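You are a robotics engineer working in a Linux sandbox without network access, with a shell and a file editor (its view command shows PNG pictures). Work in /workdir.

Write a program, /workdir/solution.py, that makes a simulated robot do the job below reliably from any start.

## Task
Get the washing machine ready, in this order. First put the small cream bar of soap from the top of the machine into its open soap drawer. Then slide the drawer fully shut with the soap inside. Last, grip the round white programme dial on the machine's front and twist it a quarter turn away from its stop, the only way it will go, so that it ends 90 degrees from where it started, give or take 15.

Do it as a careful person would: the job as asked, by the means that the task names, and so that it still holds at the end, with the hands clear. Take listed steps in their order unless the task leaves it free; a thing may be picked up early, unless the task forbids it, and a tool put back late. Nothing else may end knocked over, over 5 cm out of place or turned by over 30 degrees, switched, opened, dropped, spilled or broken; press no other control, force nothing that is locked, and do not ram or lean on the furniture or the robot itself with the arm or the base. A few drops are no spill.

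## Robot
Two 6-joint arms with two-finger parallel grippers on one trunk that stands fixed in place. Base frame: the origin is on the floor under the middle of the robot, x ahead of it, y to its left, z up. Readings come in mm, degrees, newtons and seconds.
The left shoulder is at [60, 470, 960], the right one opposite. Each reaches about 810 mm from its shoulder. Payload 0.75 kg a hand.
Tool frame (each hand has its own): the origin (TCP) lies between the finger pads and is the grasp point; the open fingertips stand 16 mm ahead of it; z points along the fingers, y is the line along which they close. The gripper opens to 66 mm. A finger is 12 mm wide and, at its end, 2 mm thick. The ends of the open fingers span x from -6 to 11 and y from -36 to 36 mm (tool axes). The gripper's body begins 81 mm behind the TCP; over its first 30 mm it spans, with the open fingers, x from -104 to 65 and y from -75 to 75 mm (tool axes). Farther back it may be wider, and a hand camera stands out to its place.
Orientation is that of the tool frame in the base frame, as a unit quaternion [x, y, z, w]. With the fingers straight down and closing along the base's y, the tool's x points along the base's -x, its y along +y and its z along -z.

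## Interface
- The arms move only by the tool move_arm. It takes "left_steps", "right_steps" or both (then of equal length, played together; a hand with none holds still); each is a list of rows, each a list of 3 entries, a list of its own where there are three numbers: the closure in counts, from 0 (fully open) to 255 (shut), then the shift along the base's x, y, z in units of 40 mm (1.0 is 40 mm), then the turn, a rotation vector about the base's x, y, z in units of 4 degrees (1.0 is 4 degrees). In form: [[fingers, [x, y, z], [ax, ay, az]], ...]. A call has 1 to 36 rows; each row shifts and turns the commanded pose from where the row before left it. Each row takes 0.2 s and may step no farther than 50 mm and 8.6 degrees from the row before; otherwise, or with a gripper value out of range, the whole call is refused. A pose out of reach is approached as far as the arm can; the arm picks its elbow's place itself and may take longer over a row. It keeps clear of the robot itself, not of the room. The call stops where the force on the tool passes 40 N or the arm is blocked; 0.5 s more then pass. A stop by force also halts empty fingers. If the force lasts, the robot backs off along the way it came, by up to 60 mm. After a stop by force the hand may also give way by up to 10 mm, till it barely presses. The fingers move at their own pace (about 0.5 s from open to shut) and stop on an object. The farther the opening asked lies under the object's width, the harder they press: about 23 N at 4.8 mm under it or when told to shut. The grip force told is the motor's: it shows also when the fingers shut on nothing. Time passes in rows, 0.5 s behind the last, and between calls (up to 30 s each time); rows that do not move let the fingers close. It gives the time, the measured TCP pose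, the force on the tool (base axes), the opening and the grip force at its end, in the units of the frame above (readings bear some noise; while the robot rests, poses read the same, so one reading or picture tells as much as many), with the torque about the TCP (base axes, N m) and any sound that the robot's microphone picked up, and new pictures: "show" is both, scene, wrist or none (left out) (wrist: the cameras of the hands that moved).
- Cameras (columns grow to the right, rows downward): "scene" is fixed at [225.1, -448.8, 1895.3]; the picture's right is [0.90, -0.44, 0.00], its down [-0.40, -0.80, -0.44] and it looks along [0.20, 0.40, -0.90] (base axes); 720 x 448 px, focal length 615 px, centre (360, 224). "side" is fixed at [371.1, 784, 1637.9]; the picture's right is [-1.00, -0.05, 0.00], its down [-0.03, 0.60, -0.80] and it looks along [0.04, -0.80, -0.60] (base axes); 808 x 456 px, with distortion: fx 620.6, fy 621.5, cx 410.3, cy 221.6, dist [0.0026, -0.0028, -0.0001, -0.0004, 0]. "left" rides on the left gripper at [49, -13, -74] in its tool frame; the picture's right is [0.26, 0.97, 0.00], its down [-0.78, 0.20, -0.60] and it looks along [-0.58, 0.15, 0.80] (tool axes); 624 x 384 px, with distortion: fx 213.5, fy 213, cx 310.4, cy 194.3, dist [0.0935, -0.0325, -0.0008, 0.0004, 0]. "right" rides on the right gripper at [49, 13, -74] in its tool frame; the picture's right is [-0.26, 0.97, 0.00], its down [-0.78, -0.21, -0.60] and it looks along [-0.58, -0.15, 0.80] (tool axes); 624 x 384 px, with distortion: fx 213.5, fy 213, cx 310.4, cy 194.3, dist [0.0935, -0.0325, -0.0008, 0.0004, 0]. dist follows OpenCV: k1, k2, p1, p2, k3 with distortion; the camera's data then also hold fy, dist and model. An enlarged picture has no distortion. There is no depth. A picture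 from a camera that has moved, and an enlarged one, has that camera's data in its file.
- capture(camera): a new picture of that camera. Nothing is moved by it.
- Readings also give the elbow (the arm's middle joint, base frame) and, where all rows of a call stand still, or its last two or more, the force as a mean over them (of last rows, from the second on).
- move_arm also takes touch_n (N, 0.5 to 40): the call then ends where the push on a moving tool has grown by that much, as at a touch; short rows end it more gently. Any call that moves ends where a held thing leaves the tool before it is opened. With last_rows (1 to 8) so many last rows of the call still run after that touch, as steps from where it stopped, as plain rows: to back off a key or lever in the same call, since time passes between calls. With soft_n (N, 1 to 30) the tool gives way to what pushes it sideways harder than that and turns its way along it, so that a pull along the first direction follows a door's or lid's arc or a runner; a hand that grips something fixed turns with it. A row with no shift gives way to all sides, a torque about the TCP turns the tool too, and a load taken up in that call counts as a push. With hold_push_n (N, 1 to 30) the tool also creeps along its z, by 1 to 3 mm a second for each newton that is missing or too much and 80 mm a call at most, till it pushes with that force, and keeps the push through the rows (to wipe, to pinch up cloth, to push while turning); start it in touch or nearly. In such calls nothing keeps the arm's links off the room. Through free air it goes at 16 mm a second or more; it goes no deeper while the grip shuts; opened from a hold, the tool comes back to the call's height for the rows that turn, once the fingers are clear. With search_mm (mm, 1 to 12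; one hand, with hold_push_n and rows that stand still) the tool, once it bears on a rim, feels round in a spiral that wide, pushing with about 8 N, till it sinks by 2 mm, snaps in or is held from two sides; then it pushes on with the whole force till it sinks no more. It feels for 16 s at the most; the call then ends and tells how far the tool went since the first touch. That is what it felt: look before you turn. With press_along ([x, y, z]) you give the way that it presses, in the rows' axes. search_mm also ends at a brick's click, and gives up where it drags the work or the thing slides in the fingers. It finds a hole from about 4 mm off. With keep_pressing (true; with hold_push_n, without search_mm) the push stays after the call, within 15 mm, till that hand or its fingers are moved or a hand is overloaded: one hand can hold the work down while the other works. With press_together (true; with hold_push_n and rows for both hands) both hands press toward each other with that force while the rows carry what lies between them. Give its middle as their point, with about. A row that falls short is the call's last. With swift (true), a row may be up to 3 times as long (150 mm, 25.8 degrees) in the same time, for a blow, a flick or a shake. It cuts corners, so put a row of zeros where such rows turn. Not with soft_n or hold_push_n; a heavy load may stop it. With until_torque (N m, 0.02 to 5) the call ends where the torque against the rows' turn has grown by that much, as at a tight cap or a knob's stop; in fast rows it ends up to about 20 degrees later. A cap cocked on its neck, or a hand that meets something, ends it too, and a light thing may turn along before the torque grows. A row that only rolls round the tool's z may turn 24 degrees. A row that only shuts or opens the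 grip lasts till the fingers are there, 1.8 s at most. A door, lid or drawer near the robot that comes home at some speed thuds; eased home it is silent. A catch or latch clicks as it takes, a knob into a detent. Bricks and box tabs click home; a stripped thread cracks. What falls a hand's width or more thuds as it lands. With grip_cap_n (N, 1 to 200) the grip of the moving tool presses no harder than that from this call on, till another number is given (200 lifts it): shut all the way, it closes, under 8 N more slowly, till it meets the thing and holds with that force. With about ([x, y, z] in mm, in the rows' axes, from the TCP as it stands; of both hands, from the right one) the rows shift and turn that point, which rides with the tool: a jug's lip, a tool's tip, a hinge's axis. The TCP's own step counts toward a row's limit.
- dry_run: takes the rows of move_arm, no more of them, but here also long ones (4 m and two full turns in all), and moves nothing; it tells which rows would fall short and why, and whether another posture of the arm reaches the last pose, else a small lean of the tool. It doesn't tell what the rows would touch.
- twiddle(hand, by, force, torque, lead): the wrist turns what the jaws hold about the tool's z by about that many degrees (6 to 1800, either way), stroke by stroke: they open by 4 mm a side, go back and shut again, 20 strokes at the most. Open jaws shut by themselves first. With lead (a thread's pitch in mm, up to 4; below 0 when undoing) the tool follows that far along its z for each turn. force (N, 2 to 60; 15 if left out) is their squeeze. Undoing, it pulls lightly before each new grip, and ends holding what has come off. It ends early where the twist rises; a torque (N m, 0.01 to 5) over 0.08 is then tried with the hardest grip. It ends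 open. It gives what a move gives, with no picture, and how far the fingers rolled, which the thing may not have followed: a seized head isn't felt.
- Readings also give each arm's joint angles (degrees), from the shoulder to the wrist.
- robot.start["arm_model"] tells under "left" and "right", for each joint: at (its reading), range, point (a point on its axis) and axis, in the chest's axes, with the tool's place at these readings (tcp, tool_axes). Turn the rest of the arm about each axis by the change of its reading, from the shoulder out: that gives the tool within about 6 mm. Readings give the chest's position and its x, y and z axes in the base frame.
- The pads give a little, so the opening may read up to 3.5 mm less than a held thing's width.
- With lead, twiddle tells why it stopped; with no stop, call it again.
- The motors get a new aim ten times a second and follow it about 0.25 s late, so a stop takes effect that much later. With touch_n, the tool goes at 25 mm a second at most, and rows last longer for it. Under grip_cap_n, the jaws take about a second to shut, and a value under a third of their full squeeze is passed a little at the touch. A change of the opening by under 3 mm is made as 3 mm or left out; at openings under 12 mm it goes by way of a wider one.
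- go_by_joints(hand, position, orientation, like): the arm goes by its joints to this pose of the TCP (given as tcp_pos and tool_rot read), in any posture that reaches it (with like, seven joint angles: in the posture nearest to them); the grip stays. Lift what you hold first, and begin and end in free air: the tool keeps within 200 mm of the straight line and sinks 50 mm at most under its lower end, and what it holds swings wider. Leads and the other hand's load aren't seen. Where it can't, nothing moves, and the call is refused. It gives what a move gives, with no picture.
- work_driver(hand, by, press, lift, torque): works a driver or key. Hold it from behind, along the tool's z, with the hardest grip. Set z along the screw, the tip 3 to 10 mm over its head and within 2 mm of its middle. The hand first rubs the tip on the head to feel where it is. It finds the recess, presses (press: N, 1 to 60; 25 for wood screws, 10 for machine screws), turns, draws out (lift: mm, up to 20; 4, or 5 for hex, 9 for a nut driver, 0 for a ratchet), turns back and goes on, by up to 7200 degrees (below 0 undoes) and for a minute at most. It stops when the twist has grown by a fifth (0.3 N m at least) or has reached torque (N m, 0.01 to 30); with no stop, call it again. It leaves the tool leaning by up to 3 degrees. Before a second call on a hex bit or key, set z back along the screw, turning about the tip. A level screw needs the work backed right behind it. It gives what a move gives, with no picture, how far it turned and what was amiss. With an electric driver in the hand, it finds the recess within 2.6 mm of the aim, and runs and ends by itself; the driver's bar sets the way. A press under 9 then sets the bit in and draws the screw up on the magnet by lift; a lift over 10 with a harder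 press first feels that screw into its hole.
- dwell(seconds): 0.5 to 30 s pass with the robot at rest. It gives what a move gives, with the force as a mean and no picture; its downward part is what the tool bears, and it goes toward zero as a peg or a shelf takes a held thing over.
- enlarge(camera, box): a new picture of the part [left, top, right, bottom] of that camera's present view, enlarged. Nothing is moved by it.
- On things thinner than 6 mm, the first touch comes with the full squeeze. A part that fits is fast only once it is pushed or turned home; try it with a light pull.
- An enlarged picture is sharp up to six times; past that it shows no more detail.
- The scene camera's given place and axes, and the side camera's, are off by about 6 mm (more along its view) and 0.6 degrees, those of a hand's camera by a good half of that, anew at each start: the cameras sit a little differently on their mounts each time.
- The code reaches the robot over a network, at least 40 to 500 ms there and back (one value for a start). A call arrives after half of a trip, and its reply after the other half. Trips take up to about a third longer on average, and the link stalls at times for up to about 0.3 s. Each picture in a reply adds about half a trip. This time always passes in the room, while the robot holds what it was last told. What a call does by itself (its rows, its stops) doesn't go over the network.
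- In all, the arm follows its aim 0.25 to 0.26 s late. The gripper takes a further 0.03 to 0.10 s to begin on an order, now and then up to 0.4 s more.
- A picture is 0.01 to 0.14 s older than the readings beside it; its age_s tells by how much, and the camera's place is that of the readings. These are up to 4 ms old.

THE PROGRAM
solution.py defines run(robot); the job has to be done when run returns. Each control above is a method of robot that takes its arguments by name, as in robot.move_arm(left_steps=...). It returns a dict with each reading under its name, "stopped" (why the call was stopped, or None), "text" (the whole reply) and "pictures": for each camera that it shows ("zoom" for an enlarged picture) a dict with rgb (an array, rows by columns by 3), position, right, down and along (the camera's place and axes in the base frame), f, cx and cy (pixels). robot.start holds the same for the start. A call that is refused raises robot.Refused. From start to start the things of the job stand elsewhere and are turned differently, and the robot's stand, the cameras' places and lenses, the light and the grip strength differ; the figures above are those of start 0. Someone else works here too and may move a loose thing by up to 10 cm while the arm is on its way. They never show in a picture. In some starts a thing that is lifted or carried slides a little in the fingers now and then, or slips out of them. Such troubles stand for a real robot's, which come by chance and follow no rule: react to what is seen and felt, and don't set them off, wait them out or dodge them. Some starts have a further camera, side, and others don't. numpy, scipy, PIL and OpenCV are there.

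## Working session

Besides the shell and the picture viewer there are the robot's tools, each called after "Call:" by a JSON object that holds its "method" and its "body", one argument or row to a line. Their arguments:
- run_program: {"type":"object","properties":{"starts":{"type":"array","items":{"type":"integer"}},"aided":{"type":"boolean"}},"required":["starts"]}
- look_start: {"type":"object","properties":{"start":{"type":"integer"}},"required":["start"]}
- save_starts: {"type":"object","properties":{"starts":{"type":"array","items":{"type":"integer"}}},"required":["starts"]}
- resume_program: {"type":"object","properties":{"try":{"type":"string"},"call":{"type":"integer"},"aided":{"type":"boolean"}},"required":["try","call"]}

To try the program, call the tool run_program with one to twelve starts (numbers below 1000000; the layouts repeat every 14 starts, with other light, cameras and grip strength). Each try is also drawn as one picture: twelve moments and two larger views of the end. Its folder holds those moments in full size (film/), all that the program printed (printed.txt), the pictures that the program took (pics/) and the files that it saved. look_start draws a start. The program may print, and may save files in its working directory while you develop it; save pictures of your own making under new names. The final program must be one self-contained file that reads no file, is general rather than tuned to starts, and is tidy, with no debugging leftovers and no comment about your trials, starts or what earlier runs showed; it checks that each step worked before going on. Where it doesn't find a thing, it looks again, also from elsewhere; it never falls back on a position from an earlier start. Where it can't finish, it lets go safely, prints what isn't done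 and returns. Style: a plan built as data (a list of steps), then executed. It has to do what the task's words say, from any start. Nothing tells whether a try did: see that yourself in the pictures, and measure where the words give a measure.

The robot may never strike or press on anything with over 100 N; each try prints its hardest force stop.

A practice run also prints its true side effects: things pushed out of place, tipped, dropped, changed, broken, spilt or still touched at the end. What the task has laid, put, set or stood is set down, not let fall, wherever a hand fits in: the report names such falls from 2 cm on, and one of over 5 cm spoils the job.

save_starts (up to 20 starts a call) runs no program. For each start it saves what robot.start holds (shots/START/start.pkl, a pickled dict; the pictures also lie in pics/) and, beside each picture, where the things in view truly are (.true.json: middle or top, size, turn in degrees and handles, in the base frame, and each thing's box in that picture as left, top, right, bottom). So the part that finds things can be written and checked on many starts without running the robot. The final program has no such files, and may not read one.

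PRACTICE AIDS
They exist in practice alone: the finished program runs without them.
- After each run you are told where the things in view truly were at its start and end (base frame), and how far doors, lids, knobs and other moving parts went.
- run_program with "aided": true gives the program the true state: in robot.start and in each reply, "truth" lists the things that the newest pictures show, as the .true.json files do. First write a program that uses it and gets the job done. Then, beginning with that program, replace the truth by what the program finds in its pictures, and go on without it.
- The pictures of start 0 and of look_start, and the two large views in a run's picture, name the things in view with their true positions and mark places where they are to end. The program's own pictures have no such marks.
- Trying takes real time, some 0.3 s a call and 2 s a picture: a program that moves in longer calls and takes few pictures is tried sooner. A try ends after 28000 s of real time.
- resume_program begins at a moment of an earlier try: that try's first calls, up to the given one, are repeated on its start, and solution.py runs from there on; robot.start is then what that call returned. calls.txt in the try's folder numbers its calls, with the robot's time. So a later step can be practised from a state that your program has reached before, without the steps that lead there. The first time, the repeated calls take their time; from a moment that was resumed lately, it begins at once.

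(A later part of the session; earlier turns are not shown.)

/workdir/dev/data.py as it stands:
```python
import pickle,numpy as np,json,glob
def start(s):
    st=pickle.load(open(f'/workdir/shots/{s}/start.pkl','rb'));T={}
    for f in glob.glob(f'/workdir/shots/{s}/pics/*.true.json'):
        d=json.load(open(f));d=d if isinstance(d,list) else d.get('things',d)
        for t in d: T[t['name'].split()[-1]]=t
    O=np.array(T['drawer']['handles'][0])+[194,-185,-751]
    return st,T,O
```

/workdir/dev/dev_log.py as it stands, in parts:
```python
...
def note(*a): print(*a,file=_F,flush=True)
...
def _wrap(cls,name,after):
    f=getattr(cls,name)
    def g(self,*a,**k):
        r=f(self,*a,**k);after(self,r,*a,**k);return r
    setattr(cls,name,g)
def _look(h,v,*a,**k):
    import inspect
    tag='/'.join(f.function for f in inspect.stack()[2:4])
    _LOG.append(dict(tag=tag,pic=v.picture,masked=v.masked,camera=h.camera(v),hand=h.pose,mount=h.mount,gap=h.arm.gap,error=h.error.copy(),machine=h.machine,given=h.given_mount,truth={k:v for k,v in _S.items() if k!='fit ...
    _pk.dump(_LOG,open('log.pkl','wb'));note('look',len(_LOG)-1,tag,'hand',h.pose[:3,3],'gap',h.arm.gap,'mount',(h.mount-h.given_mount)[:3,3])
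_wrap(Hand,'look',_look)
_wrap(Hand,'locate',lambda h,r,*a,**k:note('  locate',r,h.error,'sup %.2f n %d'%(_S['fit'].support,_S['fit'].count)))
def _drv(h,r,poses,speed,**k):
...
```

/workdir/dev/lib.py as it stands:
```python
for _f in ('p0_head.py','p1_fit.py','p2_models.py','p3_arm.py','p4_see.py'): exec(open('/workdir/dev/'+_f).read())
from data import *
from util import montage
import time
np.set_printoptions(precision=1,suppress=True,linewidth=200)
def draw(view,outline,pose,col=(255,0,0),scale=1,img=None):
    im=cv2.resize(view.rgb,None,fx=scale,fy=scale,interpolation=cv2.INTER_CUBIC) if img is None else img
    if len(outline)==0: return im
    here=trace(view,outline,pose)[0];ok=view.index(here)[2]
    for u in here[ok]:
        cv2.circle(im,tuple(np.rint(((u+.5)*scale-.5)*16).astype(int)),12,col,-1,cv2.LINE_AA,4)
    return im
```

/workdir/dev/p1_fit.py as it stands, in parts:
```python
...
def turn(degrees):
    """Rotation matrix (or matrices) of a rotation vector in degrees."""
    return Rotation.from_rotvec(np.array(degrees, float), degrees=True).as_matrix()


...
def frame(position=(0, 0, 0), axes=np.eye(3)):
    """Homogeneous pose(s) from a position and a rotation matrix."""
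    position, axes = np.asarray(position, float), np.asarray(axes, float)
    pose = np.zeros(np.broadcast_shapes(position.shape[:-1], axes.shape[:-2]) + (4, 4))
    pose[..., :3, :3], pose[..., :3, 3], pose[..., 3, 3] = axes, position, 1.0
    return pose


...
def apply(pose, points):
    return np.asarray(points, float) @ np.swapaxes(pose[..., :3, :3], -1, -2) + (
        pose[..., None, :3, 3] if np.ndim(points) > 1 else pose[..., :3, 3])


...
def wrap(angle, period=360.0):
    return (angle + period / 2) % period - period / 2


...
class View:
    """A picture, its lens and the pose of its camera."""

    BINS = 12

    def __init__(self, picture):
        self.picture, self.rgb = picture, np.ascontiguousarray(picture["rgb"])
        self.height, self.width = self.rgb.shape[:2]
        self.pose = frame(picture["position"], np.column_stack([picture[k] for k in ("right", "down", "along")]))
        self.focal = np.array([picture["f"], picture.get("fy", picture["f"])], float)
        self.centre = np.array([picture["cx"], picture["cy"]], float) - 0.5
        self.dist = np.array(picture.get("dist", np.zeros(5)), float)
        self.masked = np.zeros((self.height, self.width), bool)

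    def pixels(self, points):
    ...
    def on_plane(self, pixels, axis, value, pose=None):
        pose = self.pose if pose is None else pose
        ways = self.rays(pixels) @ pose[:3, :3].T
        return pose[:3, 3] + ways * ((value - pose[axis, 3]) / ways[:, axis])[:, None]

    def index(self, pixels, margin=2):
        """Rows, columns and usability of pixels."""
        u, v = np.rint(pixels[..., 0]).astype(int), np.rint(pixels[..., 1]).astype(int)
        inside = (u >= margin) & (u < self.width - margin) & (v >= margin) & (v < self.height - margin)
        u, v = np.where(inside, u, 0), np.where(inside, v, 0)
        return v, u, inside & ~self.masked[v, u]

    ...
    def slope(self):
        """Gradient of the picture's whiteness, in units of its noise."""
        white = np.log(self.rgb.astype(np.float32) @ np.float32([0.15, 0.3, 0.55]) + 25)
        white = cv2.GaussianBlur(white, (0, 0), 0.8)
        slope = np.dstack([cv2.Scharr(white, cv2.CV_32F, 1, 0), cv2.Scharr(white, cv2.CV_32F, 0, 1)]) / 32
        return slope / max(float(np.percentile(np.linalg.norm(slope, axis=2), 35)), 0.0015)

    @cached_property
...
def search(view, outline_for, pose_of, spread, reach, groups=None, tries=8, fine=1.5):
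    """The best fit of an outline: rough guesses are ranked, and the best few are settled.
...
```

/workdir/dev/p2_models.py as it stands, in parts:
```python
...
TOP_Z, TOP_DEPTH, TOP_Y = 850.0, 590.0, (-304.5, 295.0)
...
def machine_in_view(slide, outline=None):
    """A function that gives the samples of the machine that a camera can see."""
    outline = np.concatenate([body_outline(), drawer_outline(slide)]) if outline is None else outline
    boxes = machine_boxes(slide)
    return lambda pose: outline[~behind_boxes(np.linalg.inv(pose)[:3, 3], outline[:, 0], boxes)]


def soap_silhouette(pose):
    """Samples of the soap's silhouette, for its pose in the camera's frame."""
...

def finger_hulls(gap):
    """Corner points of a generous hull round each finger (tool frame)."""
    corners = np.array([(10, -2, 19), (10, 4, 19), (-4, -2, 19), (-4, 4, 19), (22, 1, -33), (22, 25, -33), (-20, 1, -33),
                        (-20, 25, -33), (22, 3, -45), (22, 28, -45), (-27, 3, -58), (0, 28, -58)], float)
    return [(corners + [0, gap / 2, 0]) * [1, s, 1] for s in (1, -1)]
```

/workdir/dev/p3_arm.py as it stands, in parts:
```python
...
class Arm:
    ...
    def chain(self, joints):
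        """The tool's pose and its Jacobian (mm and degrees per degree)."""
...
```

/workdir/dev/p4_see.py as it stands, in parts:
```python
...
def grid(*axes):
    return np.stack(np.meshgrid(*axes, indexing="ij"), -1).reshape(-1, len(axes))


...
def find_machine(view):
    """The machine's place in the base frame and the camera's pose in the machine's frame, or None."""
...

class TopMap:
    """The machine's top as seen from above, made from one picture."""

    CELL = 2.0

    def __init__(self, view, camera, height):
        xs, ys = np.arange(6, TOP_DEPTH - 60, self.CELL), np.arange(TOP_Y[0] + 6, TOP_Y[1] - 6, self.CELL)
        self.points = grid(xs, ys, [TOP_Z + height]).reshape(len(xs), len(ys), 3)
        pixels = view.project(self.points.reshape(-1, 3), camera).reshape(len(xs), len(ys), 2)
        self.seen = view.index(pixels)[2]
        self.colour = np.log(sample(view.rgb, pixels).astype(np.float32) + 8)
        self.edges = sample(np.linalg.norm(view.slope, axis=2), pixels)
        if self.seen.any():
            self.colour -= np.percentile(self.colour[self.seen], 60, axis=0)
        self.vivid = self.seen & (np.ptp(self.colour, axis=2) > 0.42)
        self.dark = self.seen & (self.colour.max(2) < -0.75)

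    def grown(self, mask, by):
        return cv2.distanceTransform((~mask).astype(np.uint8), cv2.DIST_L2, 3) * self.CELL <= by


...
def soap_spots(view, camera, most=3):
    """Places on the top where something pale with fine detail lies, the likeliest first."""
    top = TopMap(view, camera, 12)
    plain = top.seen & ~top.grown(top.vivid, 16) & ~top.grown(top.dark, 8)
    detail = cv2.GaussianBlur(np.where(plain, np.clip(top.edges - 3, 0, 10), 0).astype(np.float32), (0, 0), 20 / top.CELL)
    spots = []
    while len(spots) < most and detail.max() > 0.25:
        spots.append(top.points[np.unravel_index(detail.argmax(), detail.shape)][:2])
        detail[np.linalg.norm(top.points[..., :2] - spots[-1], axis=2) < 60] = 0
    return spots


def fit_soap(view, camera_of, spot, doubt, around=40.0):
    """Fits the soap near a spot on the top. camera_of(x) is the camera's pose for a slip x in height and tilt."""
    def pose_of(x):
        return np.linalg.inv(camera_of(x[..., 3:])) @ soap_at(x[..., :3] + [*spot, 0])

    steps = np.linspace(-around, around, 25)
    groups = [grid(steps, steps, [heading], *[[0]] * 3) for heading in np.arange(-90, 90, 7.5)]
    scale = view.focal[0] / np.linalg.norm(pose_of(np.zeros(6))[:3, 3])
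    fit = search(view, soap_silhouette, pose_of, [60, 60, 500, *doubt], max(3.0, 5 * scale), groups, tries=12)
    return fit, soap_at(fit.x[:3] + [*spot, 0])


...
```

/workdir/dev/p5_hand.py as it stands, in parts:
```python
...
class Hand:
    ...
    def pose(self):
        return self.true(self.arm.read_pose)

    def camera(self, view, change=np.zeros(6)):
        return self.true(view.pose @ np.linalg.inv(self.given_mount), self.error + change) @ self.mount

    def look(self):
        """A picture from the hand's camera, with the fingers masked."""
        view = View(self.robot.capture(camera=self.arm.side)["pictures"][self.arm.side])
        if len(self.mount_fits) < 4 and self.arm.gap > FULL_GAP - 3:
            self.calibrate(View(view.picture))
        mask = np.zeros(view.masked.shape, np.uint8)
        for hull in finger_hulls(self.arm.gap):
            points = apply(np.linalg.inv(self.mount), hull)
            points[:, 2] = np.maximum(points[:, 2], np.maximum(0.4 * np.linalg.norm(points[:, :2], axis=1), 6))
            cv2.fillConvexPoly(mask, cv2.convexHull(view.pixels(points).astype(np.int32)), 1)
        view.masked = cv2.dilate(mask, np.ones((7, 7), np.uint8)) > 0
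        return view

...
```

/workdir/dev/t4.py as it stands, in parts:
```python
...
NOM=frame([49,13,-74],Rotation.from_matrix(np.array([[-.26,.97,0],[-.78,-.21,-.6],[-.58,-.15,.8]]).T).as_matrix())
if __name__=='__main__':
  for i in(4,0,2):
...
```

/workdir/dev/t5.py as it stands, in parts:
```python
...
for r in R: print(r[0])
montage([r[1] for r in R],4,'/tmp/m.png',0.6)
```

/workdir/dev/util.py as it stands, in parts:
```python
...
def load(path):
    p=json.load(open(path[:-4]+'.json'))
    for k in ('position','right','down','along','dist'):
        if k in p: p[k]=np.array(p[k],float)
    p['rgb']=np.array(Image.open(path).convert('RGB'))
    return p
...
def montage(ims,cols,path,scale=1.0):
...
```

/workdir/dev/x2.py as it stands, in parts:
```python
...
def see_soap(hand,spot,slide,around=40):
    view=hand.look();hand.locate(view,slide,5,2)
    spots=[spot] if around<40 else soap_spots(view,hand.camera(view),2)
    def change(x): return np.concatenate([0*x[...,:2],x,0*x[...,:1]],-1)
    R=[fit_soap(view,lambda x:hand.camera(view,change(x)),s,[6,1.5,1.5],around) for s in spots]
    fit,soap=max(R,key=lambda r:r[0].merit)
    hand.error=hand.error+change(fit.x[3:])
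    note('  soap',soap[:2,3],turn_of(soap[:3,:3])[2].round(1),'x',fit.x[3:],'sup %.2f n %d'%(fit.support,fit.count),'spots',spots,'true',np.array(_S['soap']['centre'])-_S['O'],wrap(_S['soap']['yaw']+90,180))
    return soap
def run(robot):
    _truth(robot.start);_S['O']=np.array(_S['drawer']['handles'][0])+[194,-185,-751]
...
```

Call:
{"method": "run_program", "body": {
  "starts": [0,2],
  "aided": true
}}

```text
start 0: the program crashed; ended at 22 s after 7 calls; force stops 0; side effects: none; picture: runs/008_start0/film.png
truly, at the start (base frame, mm): guest soap middle [683.0, -202.0, 860.0], turned 152.0 degrees; washing machine soap drawer middle [437.0, 16.0, 770.0], slid to 170.0 (shut 0.0, open 200.0); washing machine program dial middle [516.0, -165.0, 776.0], turned to 0.0 degrees (shut 0.0, open 315.0); washing powder cup middle [685.0, 52.0, 905.0], turned -90.0 degrees
truly, at the end (base frame, mm): guest soap middle [683.0, -202.0, 860.0], turned 152.0 degrees; washing machine soap drawer middle [437.0, 16.0, 770.0], slid to 170.0 (shut 0.0, open 200.0); washing machine program dial middle [516.0, -165.0, 776.0], turned to 0.0 degrees (shut 0.0, open 315.0); washing machine power button middle [524.0, -320.0, 760.0], slid to -0.0 (shut 0.0, open 2.0); fabric softener bottle middle [905.0, -350.0, 975.0], turned -90.0 degrees; washing powder cup middle [685.0, 52.0, 905.0], turned -90.0 degrees
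truly, parts that move: washing machine soap drawer slides from 0 (shut) to 200 (open) mm: 170 at the start, 170 to 170 on the way, 170 at the end; washing machine program dial turns from 0 (shut) to 315 (open) degrees: 0 at the start, 0 to 0 on the way, 0 at the end; washing machine power button slides from 0 (shut) to 2 (open) mm: -0 at the start, -0 to -0 on the way, -0 at the end; washing machine start button slides from 0 (shut) to 2 (open) mm: -0 at the start, -0 to -0 on the way, -0 at the end
Traceback (most recent call last):
  File "solution.py", line 773, in run
    g=grasp_for(hand,soap,pit);hand.go(back(g,45),80,4)
  File "solution.py", line 745, in grasp_for
    note('grasp',best[0],best[2:],hand.stretch(best[1]))
                 ~~~~^^^
TypeError: 'NoneType' object is not subscriptable

start 2: the program crashed; ended at 27 s after 7 calls; force stops 0; side effects: none; picture: runs/008_start2/film.png
truly, at the start (base frame, mm): guest soap middle [661.0, -287.0, 860.0], turned 44.0 degrees; washing machine soap drawer middle [487.0, -35.0, 770.0], slid to 170.0 (shut 0.0, open 200.0); washing machine program dial middle [566.0, -215.0, 776.0], turned to 0.0 degrees (shut 0.0, open 315.0); washing machine power button middle [574.0, -370.0, 760.0], slid to -0.0 (shut 0.0, open 2.0)
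truly, at the end (base frame, mm): guest soap middle [661.0, -287.0, 860.0], turned 44.0 degrees; washing machine soap drawer middle [487.0, -35.0, 770.0], slid to 170.0 (shut 0.0, open 200.0); washing machine program dial middle [566.0, -215.0, 776.0], turned to 0.0 degrees (shut 0.0, open 315.0); washing machine power button middle [574.0, -370.0, 760.0], slid to -0.0 (shut 0.0, open 2.0); washing powder cup middle [735.0, 5.0, 905.0], turned -90.0 degrees; washing machine start button middle [574.0, -475.0, 760.0], slid to -0.0 (shut 0.0, open 2.0); fabric softener bottle middle [955.0, -400.0, 975.0], turned -90.0 degrees
truly, parts that move: washing machine soap drawer slides from 0 (shut) to 200 (open) mm: 170 at the start, 170 to 170 on the way, 170 at the end; washing machine program dial turns from 0 (shut) to 315 (open) degrees: 0 at the start, 0 to 0 on the way, 0 at the end; washing machine power button slides from 0 (shut) to 2 (open) mm: -0 at the start, -0 to -0 on the way, -0 at the end; washing machine start button slides from 0 (shut) to 2 (open) mm: -0 at the start, -0 to -0 on the way, -0 at the end
solution.py:570: RuntimeWarning: overflow encountered in multiply
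  return cv2.distanceTransform((~mask).astype(np.uint8), cv2.DIST_L2, 3) * self.CELL <= by
Traceback (most recent call last):
  File "solution.py", line 773, in run
    g=grasp_for(hand,soap,pit);hand.go(back(g,45),80,4)
  File "solution.py", line 745, in grasp_for
    note('grasp',best[0],best[2:],hand.stretch(best[1]))
                 ~~~~^^^
TypeError: 'NoneType' object is not subscriptable
```

```bash
cd /workdir/dev; cat ../runs/008_start*/dev.txt; cat > show.py <<'E'
exec(open('/workdir/dev/lib.py').read())
import sys,pickle
def entries(r): return pickle.load(open(f'/workdir/runs/{r}/log.pkl','rb'))
def viewof(e):
    v=View(e['pic']);v.masked=e['masked'];return v
if __name__=='__main__':
    ims=[]
    for a in sys.argv[2:]:
        r,_,idx=a.partition(':');L=entries(r)
        for i in (map(int,idx.split(',')) if idx else range(len(L))):
            e=L[i];v=viewof(e);im=v.rgb.copy()
            cs,_=cv2.findContours(v.masked.astype(np.uint8),cv2.RETR_LIST,cv2.CHAIN_APPROX_NONE);cv2.drawContours(im,cs,-1,(0,200,255),1)
            cam=e.get('camera_after',e['camera']);P=np.linalg.inv(cam)
            draw(v,machine_in_view(e.get('slide',170))(P),P,img=im)
            if 'soap' in e: draw(v,soap_silhouette(P@e['soap']),P@e['soap'],(0,160,0),img=im)
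            cv2.putText(im,f"{r} {i}",(4,14),0,.45,(0,0,255),1);ims.append(im)
    montage(ims,3,'/tmp/m.png',float(sys.argv[1]))
E
python3 show.py 0.85 008_start0 008_start2
```

```text
scene soap [163.8 -41. ] 62.12367524585068 0.49959432456318664 true [157. -37. 860.] 62.0
  drive [ -60.  -30. 1020.] err [ 2.7 -3.2 -5.6] 1.2 deg q [34. 21. 70. -2. 82. 24.] F [-16. -12.  -6.] st 529 t 13.5  
look 0 run/<module> hand [ -57.3  -33.2 1014.4] gap 66.1 mount [ 1.9  4.7 -6.9]
  locate True [-2.9  2.7  0.6  3.  -1.8  2.8] sup 0.87 n 269
grasp 22.29540076258411 (55, 0) 554.7954007625841
  drive [ 116.2 -131.1  947.9] err [-3.9  0.6 -7.1] 2.5 deg q [  4.  36.  74.  53.  52. -81.] F [6. 1. 5.] st 519 t 21.5  
look 1 see_soap/run hand [ 112.2 -130.5  940.8] gap 66.1 mount [ 1.9  4.7 -6.9]
  locate True [-1.2  1.8 -1.5 -0.5 -3.9 -1.8] sup 0.65 n 98
  soap [546.2 182.5] -89.6 x [ 0.   0.  -0.1] sup 0.45 n 71 spots [array([336. , 227.5]), array([528. , 215.5])] true [157. -37. 860.] 62.0
scene soap [ 89.8 -73.5] -46.235128721347266 0.4278376925369878 true [ 85. -72. 860.] -46.0
  drive [ -60.  -30. 1020.] err [ -0.   4. -12.] 0.7 deg q [28. 30. 58. -3. 86. 18.] F [-18.  -9.  -6.] st 558 t 17.1  
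look 0 run/<module> hand [ -60.  -26. 1008.] gap 65.9 mount [-0.4 -2.8  6.4]
  locate True [ 5.4  5.5 -0.4  2.   1.5 -2.9] sup 0.80 n 251
grasp 41.80731000863932 (40, 8) 561.8073100086393
  drive [ 23.8 -20.1 970. ] err [-0.7  2.3  3.2] 0.7 deg q [ 36.  40.  57. -43.  72.  92.] F [-3. -1.  4.] st 558 t 25.9  
look 1 see_soap/run hand [ 23.2 -17.8 973.2] gap 65.9 mount [-0.4 -2.8  6.4]
  locate True [ 7.7  5.5 -0.1  3.   1.3 -3.3] sup 0.68 n 87
  soap [521.3 -10.4] -91.3 x [ 0.3  0.  -0.2] sup 0.31 n 73 spots [array([528. , -10.5]), array([528. ,  49.5])] true [ 85. -72. 860.] -46.0
```

View /tmp/m.png

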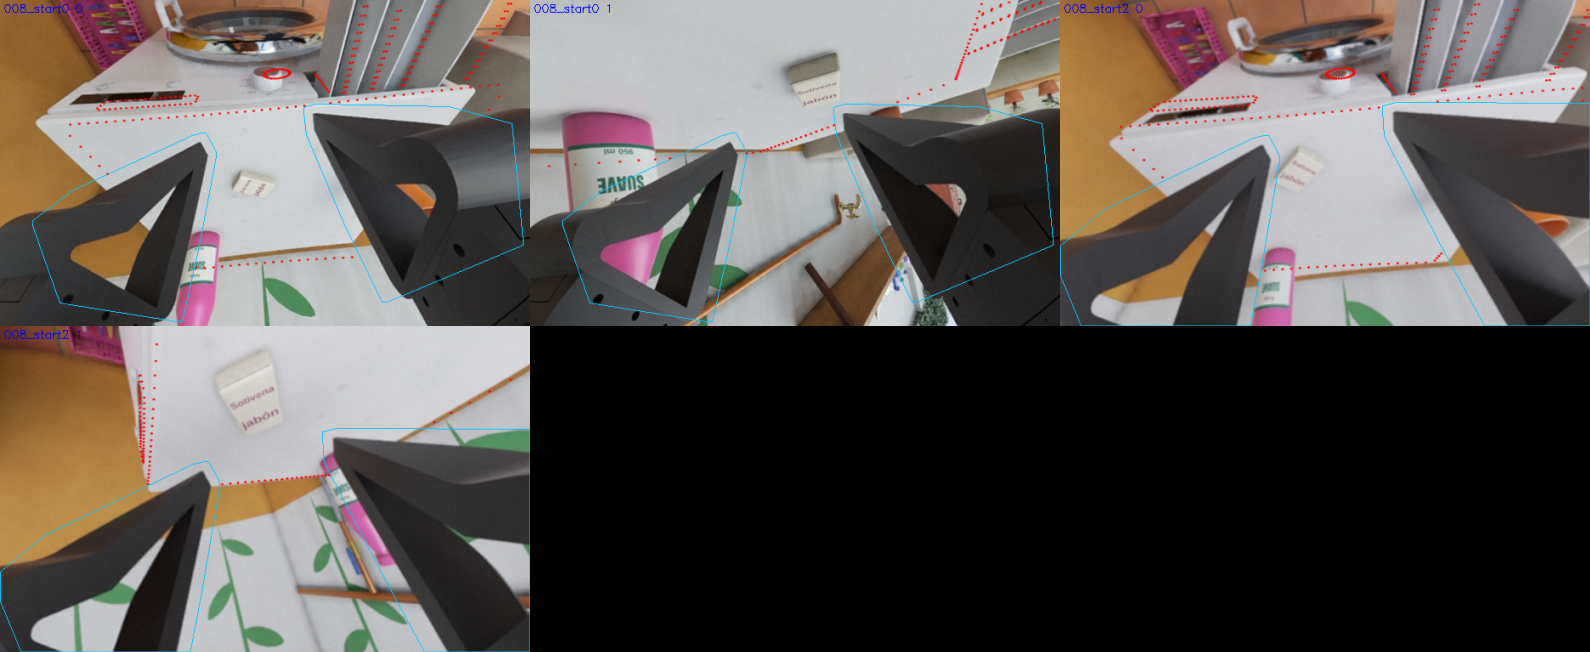

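```bash
cd /workdir/dev; python3 - <<'E'
s=open('p4_see.py').read()
s=s.replace("""        self.seen = view.index(pixels)[2]
""","""        rows, columns, self.seen = view.index(pixels)
        self.seen &= on_top(view, camera)[rows, columns]
""")
s=s.replace("""class TopMap:""","""def on_top(view, camera):
    \"\"\"The pixels that lie well within the machine's top.\"\"\"
    small = grid(np.arange(1.5, view.height + 2, 4), np.arange(1.5, view.width + 2, 4))[:, ::-1]
    points = view.on_plane(small, 2, TOP_Z, camera)
    inside = ((points[:, :2] > [3, TOP_Y[0] + 3]) & (points[:, :2] < [TOP_DEPTH - 40, TOP_Y[1] - 3])).all(1)
    inside &= (points - camera[:3, 3]) @ camera[:3, 2] > 0
    inside = cv2.erode(inside.reshape(len(np.unique(small[:, 1])), -1).astype(np.uint8), np.ones((3, 3), np.uint8))
    return np.kron(inside, np.ones((4, 4), np.uint8))[:view.height, :view.width] > 0


class TopMap:""")
s=s.replace("return cv2.distanceTransform((~mask).astype(np.uint8), cv2.DIST_L2, 3) * self.CELL <= by","return cv2.distanceTransform((~mask).astype(np.uint8), cv2.DIST_L2, 3) <= by / self.CELL")
s=s.replace("""    detail = cv2.GaussianBlur(""","""    reach = np.linalg.norm(top.points - camera[:3, 3], axis=2)
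    plain &= reach ** 2 < 5 * view.focal[0] * (camera[2, 3] - TOP_Z)
    detail = cv2.GaussianBlur(""")
open('p4_see.py','w').write(s)
s=open('p5_hand.py').read()
i=s.index("        mask = np.zeros");j=s.index("        return view")
s=s[:i]+"        view.masked = finger_mask(view, self.mount, self.arm.gap)\n"+s[j:]
open('p5_hand.py','w').write(s)
s=open('p2_models.py').read()
i=s.index("def finger_hulls")
s=s[:i]+'''def finger_mask(view, mount, gap):
    """The pixels that the fingers may cover."""
    corners = np.array([(10, -2, 18), (10, 4, 18), (-4, -2, 18), (-4, 4, 18), (22, 1, -33), (22, 25, -33), (-20, 1, -33),
                        (-20, 25, -33), (22, 3, -45), (22, 28, -45), (-27, 3, -58), (0, 28, -58)], float)
    mask = np.zeros((view.height, view.width), np.uint8)
    for side in (1, -1):
        points = apply(np.linalg.inv(mount), (corners + [0, gap / 2, 0]) * [1, side, 1])
        points[:, 2] = np.maximum(points[:, 2], 0.36 * np.linalg.norm(points[:, :2], axis=1))
        pixels = np.vstack([view.pixels(points), [(1 + side) / 2 * view.width, view.height]])
        cv2.fillConvexPoly(mask, cv2.convexHull(pixels.astype(np.int32)), 1)
    return cv2.dilate(mask, np.ones((5, 5), np.uint8)) > 0


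'''
open('p2_models.py','w').write(s)
s=open('dev_log.py').read()
s=s.replace("error=h.error.copy(),","error=h.error.copy(),q=h.arm.joints,J=h.arm.chain(h.arm.joints)[1],")
s=s.replace("_wrap(Hand,'locate',lambda h,r,*a,**k:note('  locate',r,h.error,'sup %.2f n %d'%(_S['fit'].support,_S['fit'].count)))","""def _loc(h,r,v,slide,*a,**k):
    note('  locate',r,h.error,'sup %.2f n %d'%(_S['fit'].support,_S['fit'].count))
    _LOG[-1].update(camera_after=h.camera(v),slide=slide,error_after=h.error.copy(),support=_S['fit'].support,count=_S['fit'].count);_save()
def _save(): _pk.dump(_LOG,open('log.pkl','wb'))
_wrap(Hand,'locate',_loc)""")
open('dev_log.py','w').write(s)
s=open('x2.py').read()
s=s.replace("    return soap\n","    _LOG[-1].update(soap=soap,camera_after=hand.camera(view));_save()\n    return soap\n")
open('x2.py','w').write(s)
E
cat > t6.py <<'E'
from show import *
ims=[]
for r,i,err in(('008_start0',0,[-2.9,2.7,.6,3,-1.8,2.8]),('008_start0',1,[-1.2,1.8,-1.5,-.5,-3.9,-1.8]),('008_start2',0,[5.4,5.5,-.4,2,1.5,-2.9]),('008_start2',1,[7.7,5.5,-.1,3,1.3,-3.3])):
    e=entries(r)[i];v=View(e['pic']);v.masked=finger_mask(v,e['mount'],e['gap'])
    read=np.linalg.inv(e['machine'])@v.pose@np.linalg.inv(e['given'])
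    def cam(x=np.zeros(3)):
        d=np.array(err)+np.concatenate([0*x[...,:2],x,0*x[...,:1]],-1)
        return frame(read[:3,3]+d[...,:3],turn(d[...,3:])@read[:3,:3])@e['mount']
    t=time.time();sp=soap_spots(v,cam());T=e['truth'];print(sp,np.array(T['soap']['centre'])-T['O'],wrap(T['soap']['yaw']+90,180),time.time()-t)
    fit,soap=fit_soap(v,cam,sp[0],[6,1.5,1.5]);print('  ',soap[:2,3],fit.x,fit.support,fit.count,time.time()-t)
    im=draw(v,soap_silhouette(fit.pose),fit.pose,(0,160,0),3)
    c=np.clip((v.pixels(fit.pose[:3,3])*3).astype(int),200,2000);sl=np.s_[c[1]-200:c[1]+200,c[0]-200:c[0]+200]
    L=np.log(v.rgb.astype(np.float32)+10);b=L[...,2]-.5*(L[...,0]+L[...,1]);b=cv2.resize(np.clip(128+(b-np.median(b[on_top(v,cam())&~v.masked]))*900,0,255).astype(np.uint8),None,fx=3,fy=3)
    sm=cv2.resize(np.clip(np.linalg.norm(v.slope,axis=2)*20,0,255).astype(np.uint8),None,fx=3,fy=3)
    m=v.rgb.copy();m[v.masked]//=2;m[...,0][on_top(v,cam())]=255
    ims+=[im[sl],b[sl],sm[sl],cv2.resize(m,(400,246))]
montage(ims,4,'/tmp/m.png',.9)
E
python3 t6.py
```

```text
[array([142. , -60.5]), array([178. , -12.5]), array([118. ,  -4.5])] [157. -37. 860.] 62.0 0.0671989917755127
   [158.4 -36.2] [16.4 24.3 61.7  0.7 -0.  -0.3] 0.572525659670141 82 0.8153719902038574
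[array([158. , -18.5]), array([122. , -66.5]), array([182. , -74.5])] [157. -37. 860.] 62.0 0.06421089172363281
   [157.1 -17.3] [-0.9  1.2 59.4  5.9  1.9 -0.8] 0.5668601934973486 82 0.7957937717437744
[array([ 80. , -82.5]), array([ 24. , -60.5]), array([140. , -80.5])] [ 85. -72. 860.] -46.0 0.08451700210571289
   [ 84.3 -70.9] [  4.3  11.6 -45.5   0.5  -0.1  -0. ] 0.3986217057747586 75 0.748673677444458
[array([ 98. , -80.5]), array([ 50. , -44.5]), array([106. , -20.5])] [ 85. -72. 860.] -46.0 0.05746769905090332
   [ 81.8 -67.4] [-16.2  13.1 -45.2  -2.5  -0.    0.2] 0.3904874763825605 82 0.7582781314849854
```

View /tmp/m.png

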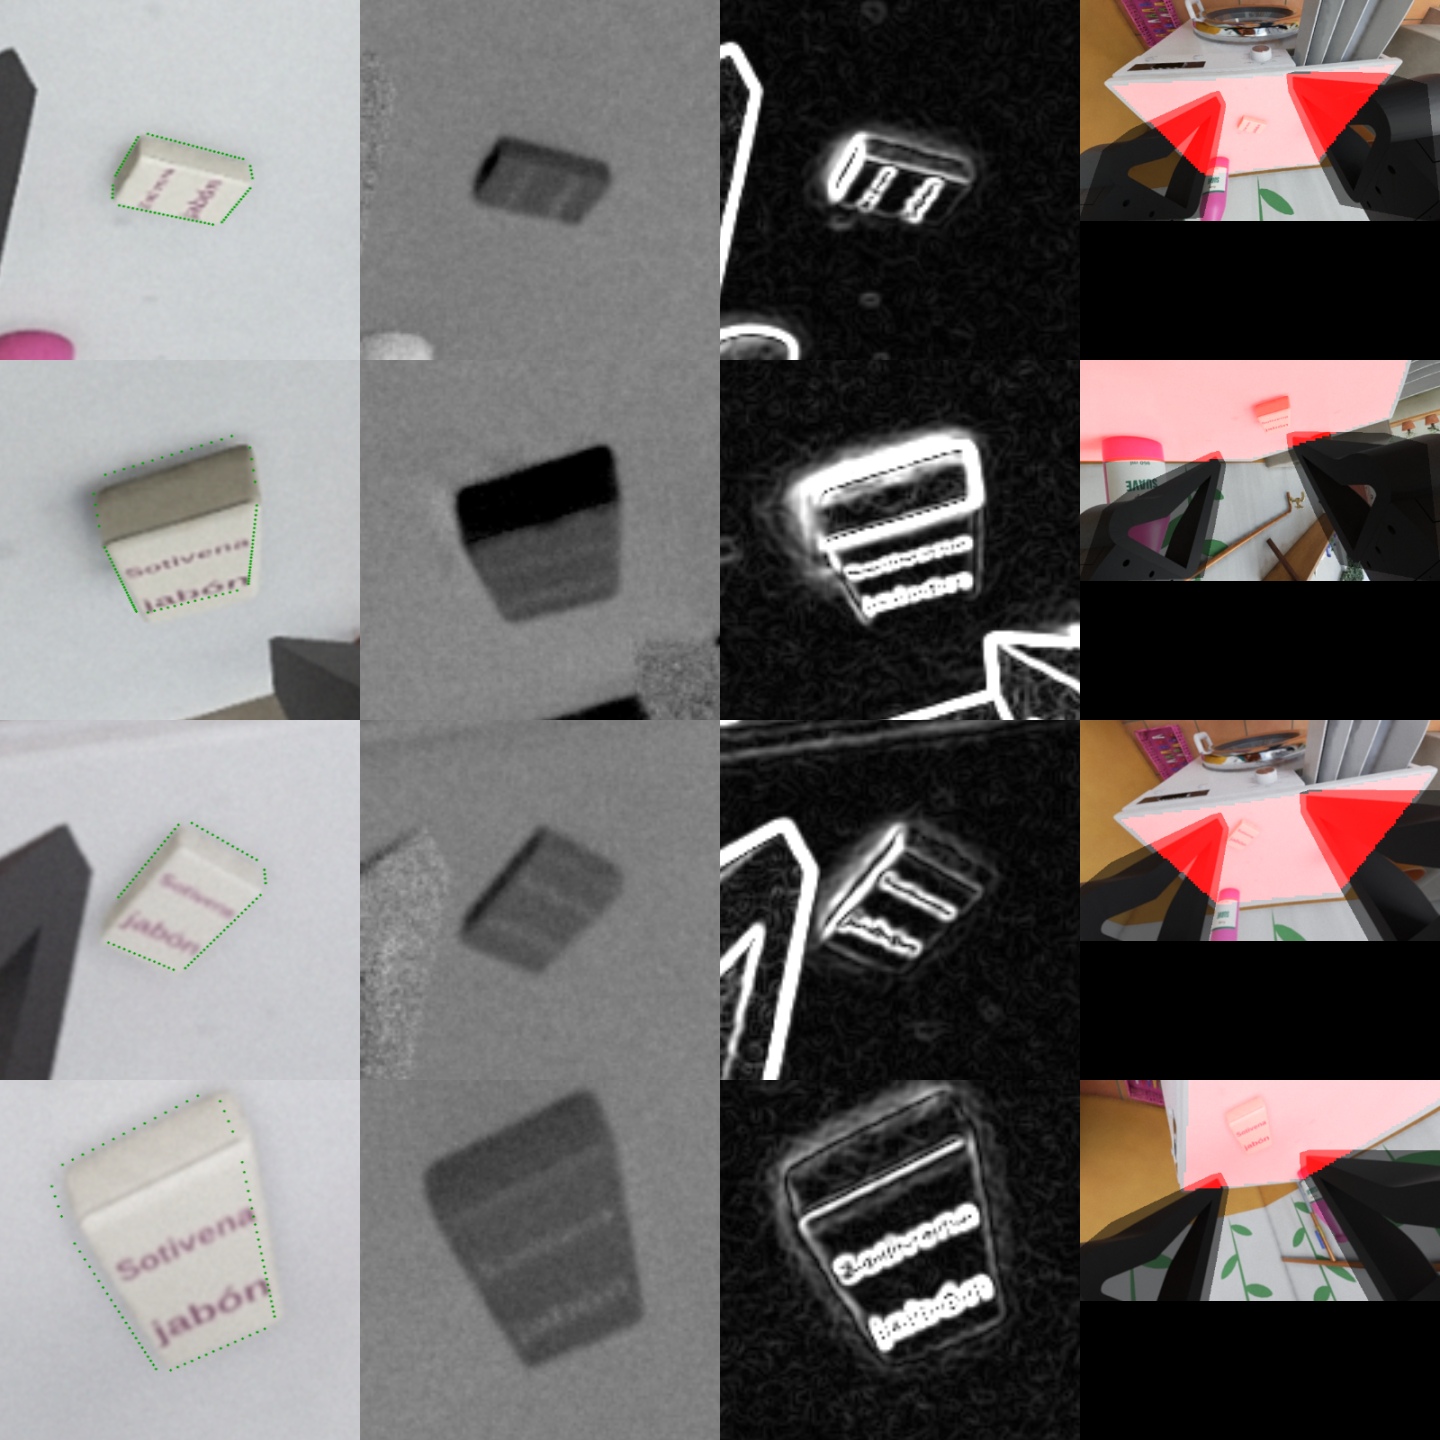

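```bash
cd /workdir/dev; python3 - <<'E'
s=open('p1_fit.py').read()
s=s.replace('''    """A picture, its lens and the pose of its camera."""

    BINS = 12

    def __init__(self, picture):
''','''    """A picture, its lens and the pose of its camera. Its edges are those of one shade: white or blue."""

    BINS = 12

    def __init__(self, picture, shade="white", masked=None):
        self.shade = shade
''')
s=s.replace("self.masked = np.zeros((self.height, self.width), bool)\n",'''self.masked = np.zeros((self.height, self.width), bool) if masked is None else masked

    @cached_property
    def blue(self):
        """The same picture with edges between blue and yellow: cream stands out from white there, and shadows don't."""
        return View(self.picture, "blue", self.masked)
''')
s=s.replace('''        """Gradient of the picture's whiteness, in units of its noise."""
        white = np.log(self.rgb.astype(np.float32) @ np.float32([0.15, 0.3, 0.55]) + 25)
        white = cv2.GaussianBlur(white, (0, 0), 0.8)
        slope = np.dstack([cv2.Scharr(white, cv2.CV_32F, 1, 0), cv2.Scharr(white, cv2.CV_32F, 0, 1)]) / 32
        return slope / max(float(np.percentile(np.linalg.norm(slope, axis=2), 35)), 0.0015)
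''','''        """Gradient of the shade, in units of its noise."""
        rgb = self.rgb.astype(np.float32)
        if self.shade == "white":
            shade = cv2.GaussianBlur(np.log(rgb @ np.float32([0.15, 0.3, 0.55]) + 25), (0, 0), 0.8)
        else:
            shade = cv2.GaussianBlur(np.log(rgb + 25) @ np.float32([-0.75, -0.25, 1]), (0, 0), 1.2)
        slope = np.dstack([cv2.Scharr(shade, cv2.CV_32F, 1, 0), cv2.Scharr(shade, cv2.CV_32F, 0, 1)]) / 32
        return slope / max(float(np.percentile(np.linalg.norm(slope, axis=2), 35)), 0.0015)
''')
open('p1_fit.py','w').write(s)
s=open('p4_see.py').read()
s=s.replace("search(view, soap_silhouette","search(view.blue, soap_silhouette")
open('p4_see.py','w').write(s)
E
sed -i 's/sm=cv2.resize(np.clip(np.linalg.norm(v.slope/sm=cv2.resize(np.clip(np.linalg.norm(v.blue.slope/; s/\[6,1.5,1.5\]/[10,3,3]/' t6.py; python3 t6.py
cat > t7.py <<'E'
exec(open('lib.py').read())
import os
if not os.path.exists('cams.pkl'):
    pickle.dump([find_machine(View(start(s)[0]['pictures']['scene']))[1] for s in range(20)],open('cams.pkl','wb'))
C=pickle.load(open('cams.pkl','rb'))
for s in range(20):
    st,T,O=start(s);v=View(st['pictures']['scene']);cam=C[s]
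    R=[fit_soap(v,lambda x:cam+0*x[...,:1,None],sp,[1,1,1]) for sp in soap_spots(v,cam)]
    print(s,' | '.join('%s %.0f sup %.2f n %d m %.0f'%(so[:2,3]-(np.array(T['soap']['centre'])-O)[:2],wrap(f.x[2]-T['soap']['yaw']-90,180),f.support,f.count,f.merit) for f,so in R))
E
python3 t7.py
```

```text
[array([142. , -60.5]), array([178. , -12.5]), array([118. ,  -4.5])] [157. -37. 860.] 62.0 0.10350418090820312
   [167.  -39.5] [25.  21.  61.6  0.9 -0.9 -1.2] 0.9830674316394812 82 0.9592878818511963
[array([158. , -18.5]), array([122. , -66.5]), array([182. , -74.5])] [157. -37. 860.] 62.0 0.09271597862243652
   [154.7 -18.7] [-3.3 -0.2 61.9  4.2  0.6 -0.5] 0.9679643061302016 82 1.013587474822998
[array([ 80. , -82.5]), array([ 24. , -60.5]), array([140. , -80.5])] [ 85. -72. 860.] -46.0 0.09177136421203613
   [ 89.  -71.3] [  9.   11.2 -45.6   2.    0.7  -0.3] 0.9833644593353468 75 0.8121497631072998
[array([ 98. , -80.5]), array([ 50. , -44.5]), array([106. , -20.5])] [ 85. -72. 860.] -46.0 0.08021235466003418
   [ 85.2 -67.5] [-12.8  13.  -45.2  -6.7  -1.8  -0.8] 0.9704498939928885 82 0.7887234687805176
0 [-1.   0.7] -0 sup 0.92 n 82 m 51 | [ 218.6 -148.2] 28 sup 0.36 n 82 m 4 | [ 10.5 247.4] -89 sup 0.36 n 82 m 5
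1 [ 0.7 -0.8] -0 sup 0.94 n 82 m 52 | [ 137.3 -161.6] 52 sup 0.35 n 82 m 4 | [-50.2   5.8] 2 sup 0.15 n 82 m -12
2 [ 0.1 -1. ] -0 sup 0.84 n 82 m 44 | [ 0.1 -1. ] -0 sup 0.83 n 82 m 44 | [ 83.4 295.5] 80 sup 0.29 n 82 m -1
3 [-0.3 -1.1] 0 sup 0.84 n 82 m 44 | [-82.8 255. ] 59 sup 0.30 n 82 m 0 | [-0.3 -1.1] 0 sup 0.84 n 82 m 44
4 [-0.6 -1.6] -2 sup 0.85 n 82 m 45 | [289.8 -93.2] 3 sup 0.43 n 82 m 10 | [-0.6 -1.6] -2 sup 0.85 n 82 m 45
5 [-1.4 -0.4] -0 sup 0.89 n 74 m 44 | [-16.7 263.2] 65 sup 0.26 n 82 m -4 | [-1.4 -0.4] -0 sup 0.89 n 74 m 43
6 [ 0.3 -0. ] 1 sup 0.90 n 82 m 49 | [-56.7  91.3] -35 sup 0.37 n 82 m 6 | [0.2 0. ] 1 sup 0.90 n 82 m 49
7 [-0.8  0.1] 0 sup 0.83 n 82 m 43 | [-0.8  0.1] 0 sup 0.83 n 82 m 43 | [-0.8  0.1] 0 sup 0.83 n 82 m 43
8 [-2.1 -1.5] 1 sup 0.47 n 82 m 14 | [243.7 -24.9] -5 sup 0.35 n 82 m 4 | [263.9 -45.4] -88 sup 0.39 n 82 m 7
9 [-0.8  0.3] -0 sup 0.97 n 82 m 55 | [ 257.  -196.1] 88 sup 0.36 n 82 m 5 | [-0.8  0.3] -0 sup 0.97 n 82 m 54
10 [-0.3 -0.2] 0 sup 0.90 n 82 m 49 | [-60.1 300. ] -51 sup 0.35 n 82 m 3 | [ 0.1 -0.6] 1 sup 0.89 n 82 m 47
11 [-1.1  0.1] -0 sup 0.91 n 82 m 50 | [-3.  -7.7] -1 sup 0.52 n 82 m 18 | [-1.1  0.1] -0 sup 0.91 n 82 m 50
12 [-0.1 -2.7] 0 sup 0.63 n 82 m 27 | [ 71. 214.] -51 sup 0.37 n 82 m 6 | [-13.6  10.7] -89 sup 0.35 n 82 m 4
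13 [-0.4  0.1] -2 sup 0.81 n 82 m 42 | [-0.5  0.1] -2 sup 0.81 n 82 m 41 | [-0.5  0.1] -2 sup 0.81 n 82 m 41
14 [-0.6  0.1] -0 sup 0.96 n 82 m 54 | [ 13.4 256.6] -23 sup 0.28 n 82 m -2 | [-0.6  0.1] -0 sup 0.96 n 82 m 53
15 [-0.1  0.4] -1 sup 0.70 n 82 m 33 | [-0.1  0.4] -1 sup 0.70 n 82 m 33 | [-1.9  0.9] 0 sup 0.67 n 82 m 30
16 [ 0.8 -0.8] 1 sup 0.86 n 82 m 46 | [ 0.7 -0.8] 1 sup 0.86 n 82 m 46 | [ 81.5 300.1] -75 sup 0.34 n 82 m 3
17 [-0.3  0.3] 0 sup 0.97 n 82 m 55 | [285.5 -74.3] 47 sup 0.34 n 82 m 3 | [-0.3  0.4] 0 sup 0.97 n 82 m 55
18 [ 0.2 -0.3] -0 sup 0.96 n 82 m 54 | [-89.7 263.7] 10 sup 0.32 n 82 m 1 | [ 0.1 -0.3] -0 sup 0.96 n 82 m 53
19 [ 0.2 -0. ] 1 sup 0.75 n 82 m 37 | [-20.7 240.5] -69 sup 0.32 n 82 m 1 | [ 1.3 -0.8] 2 sup 0.77 n 82 m 38
```

View /tmp/m.png

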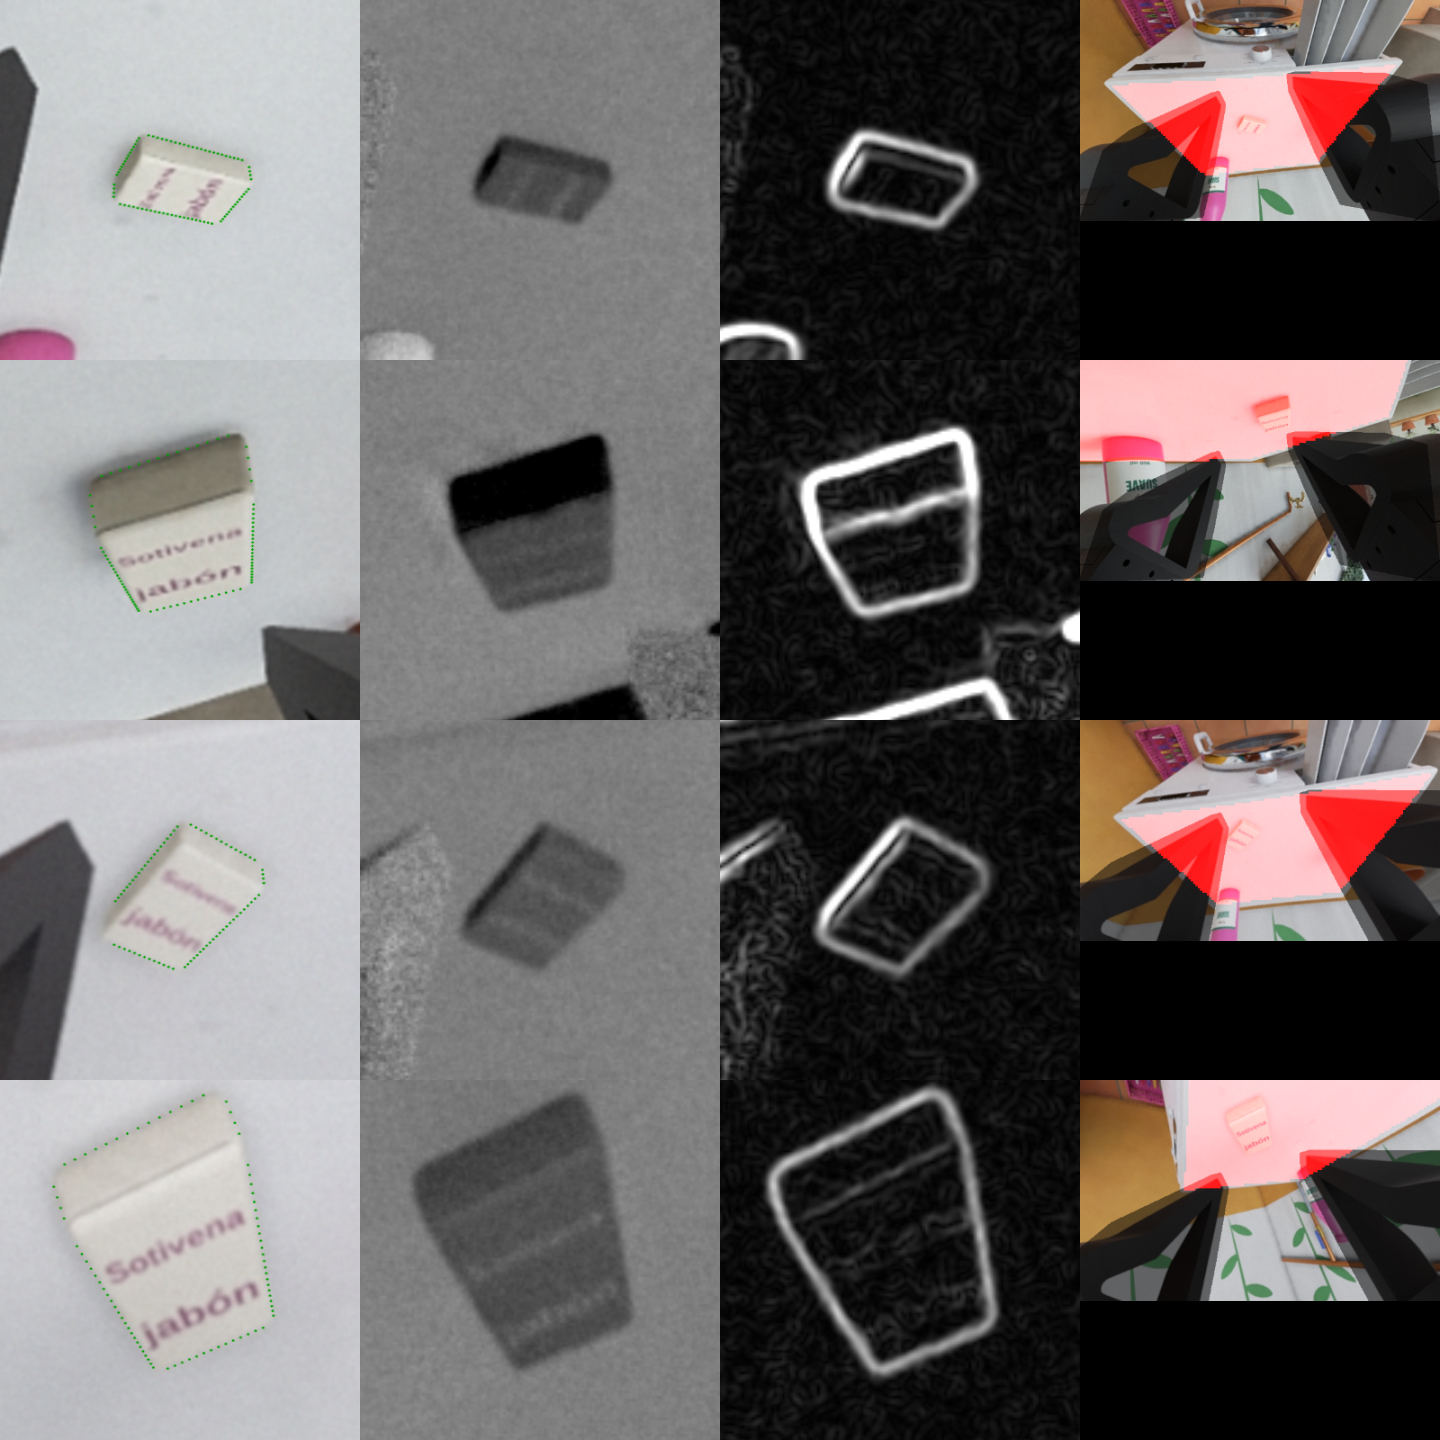

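```bash
cd /workdir/dev; sed -i 's/view=hand.look();hand.locate(view,slide,5,2)/view=hand.look()/; s/s,\[6,1.5,1.5\],around/s,[10,3,3],around/' x2.py; ./build.sh p0_head.py p1_fit.py p2_models.py p3_arm.py p4_see.py p5_hand.py dev_log.py x2.py
```

```text
(no output)
```

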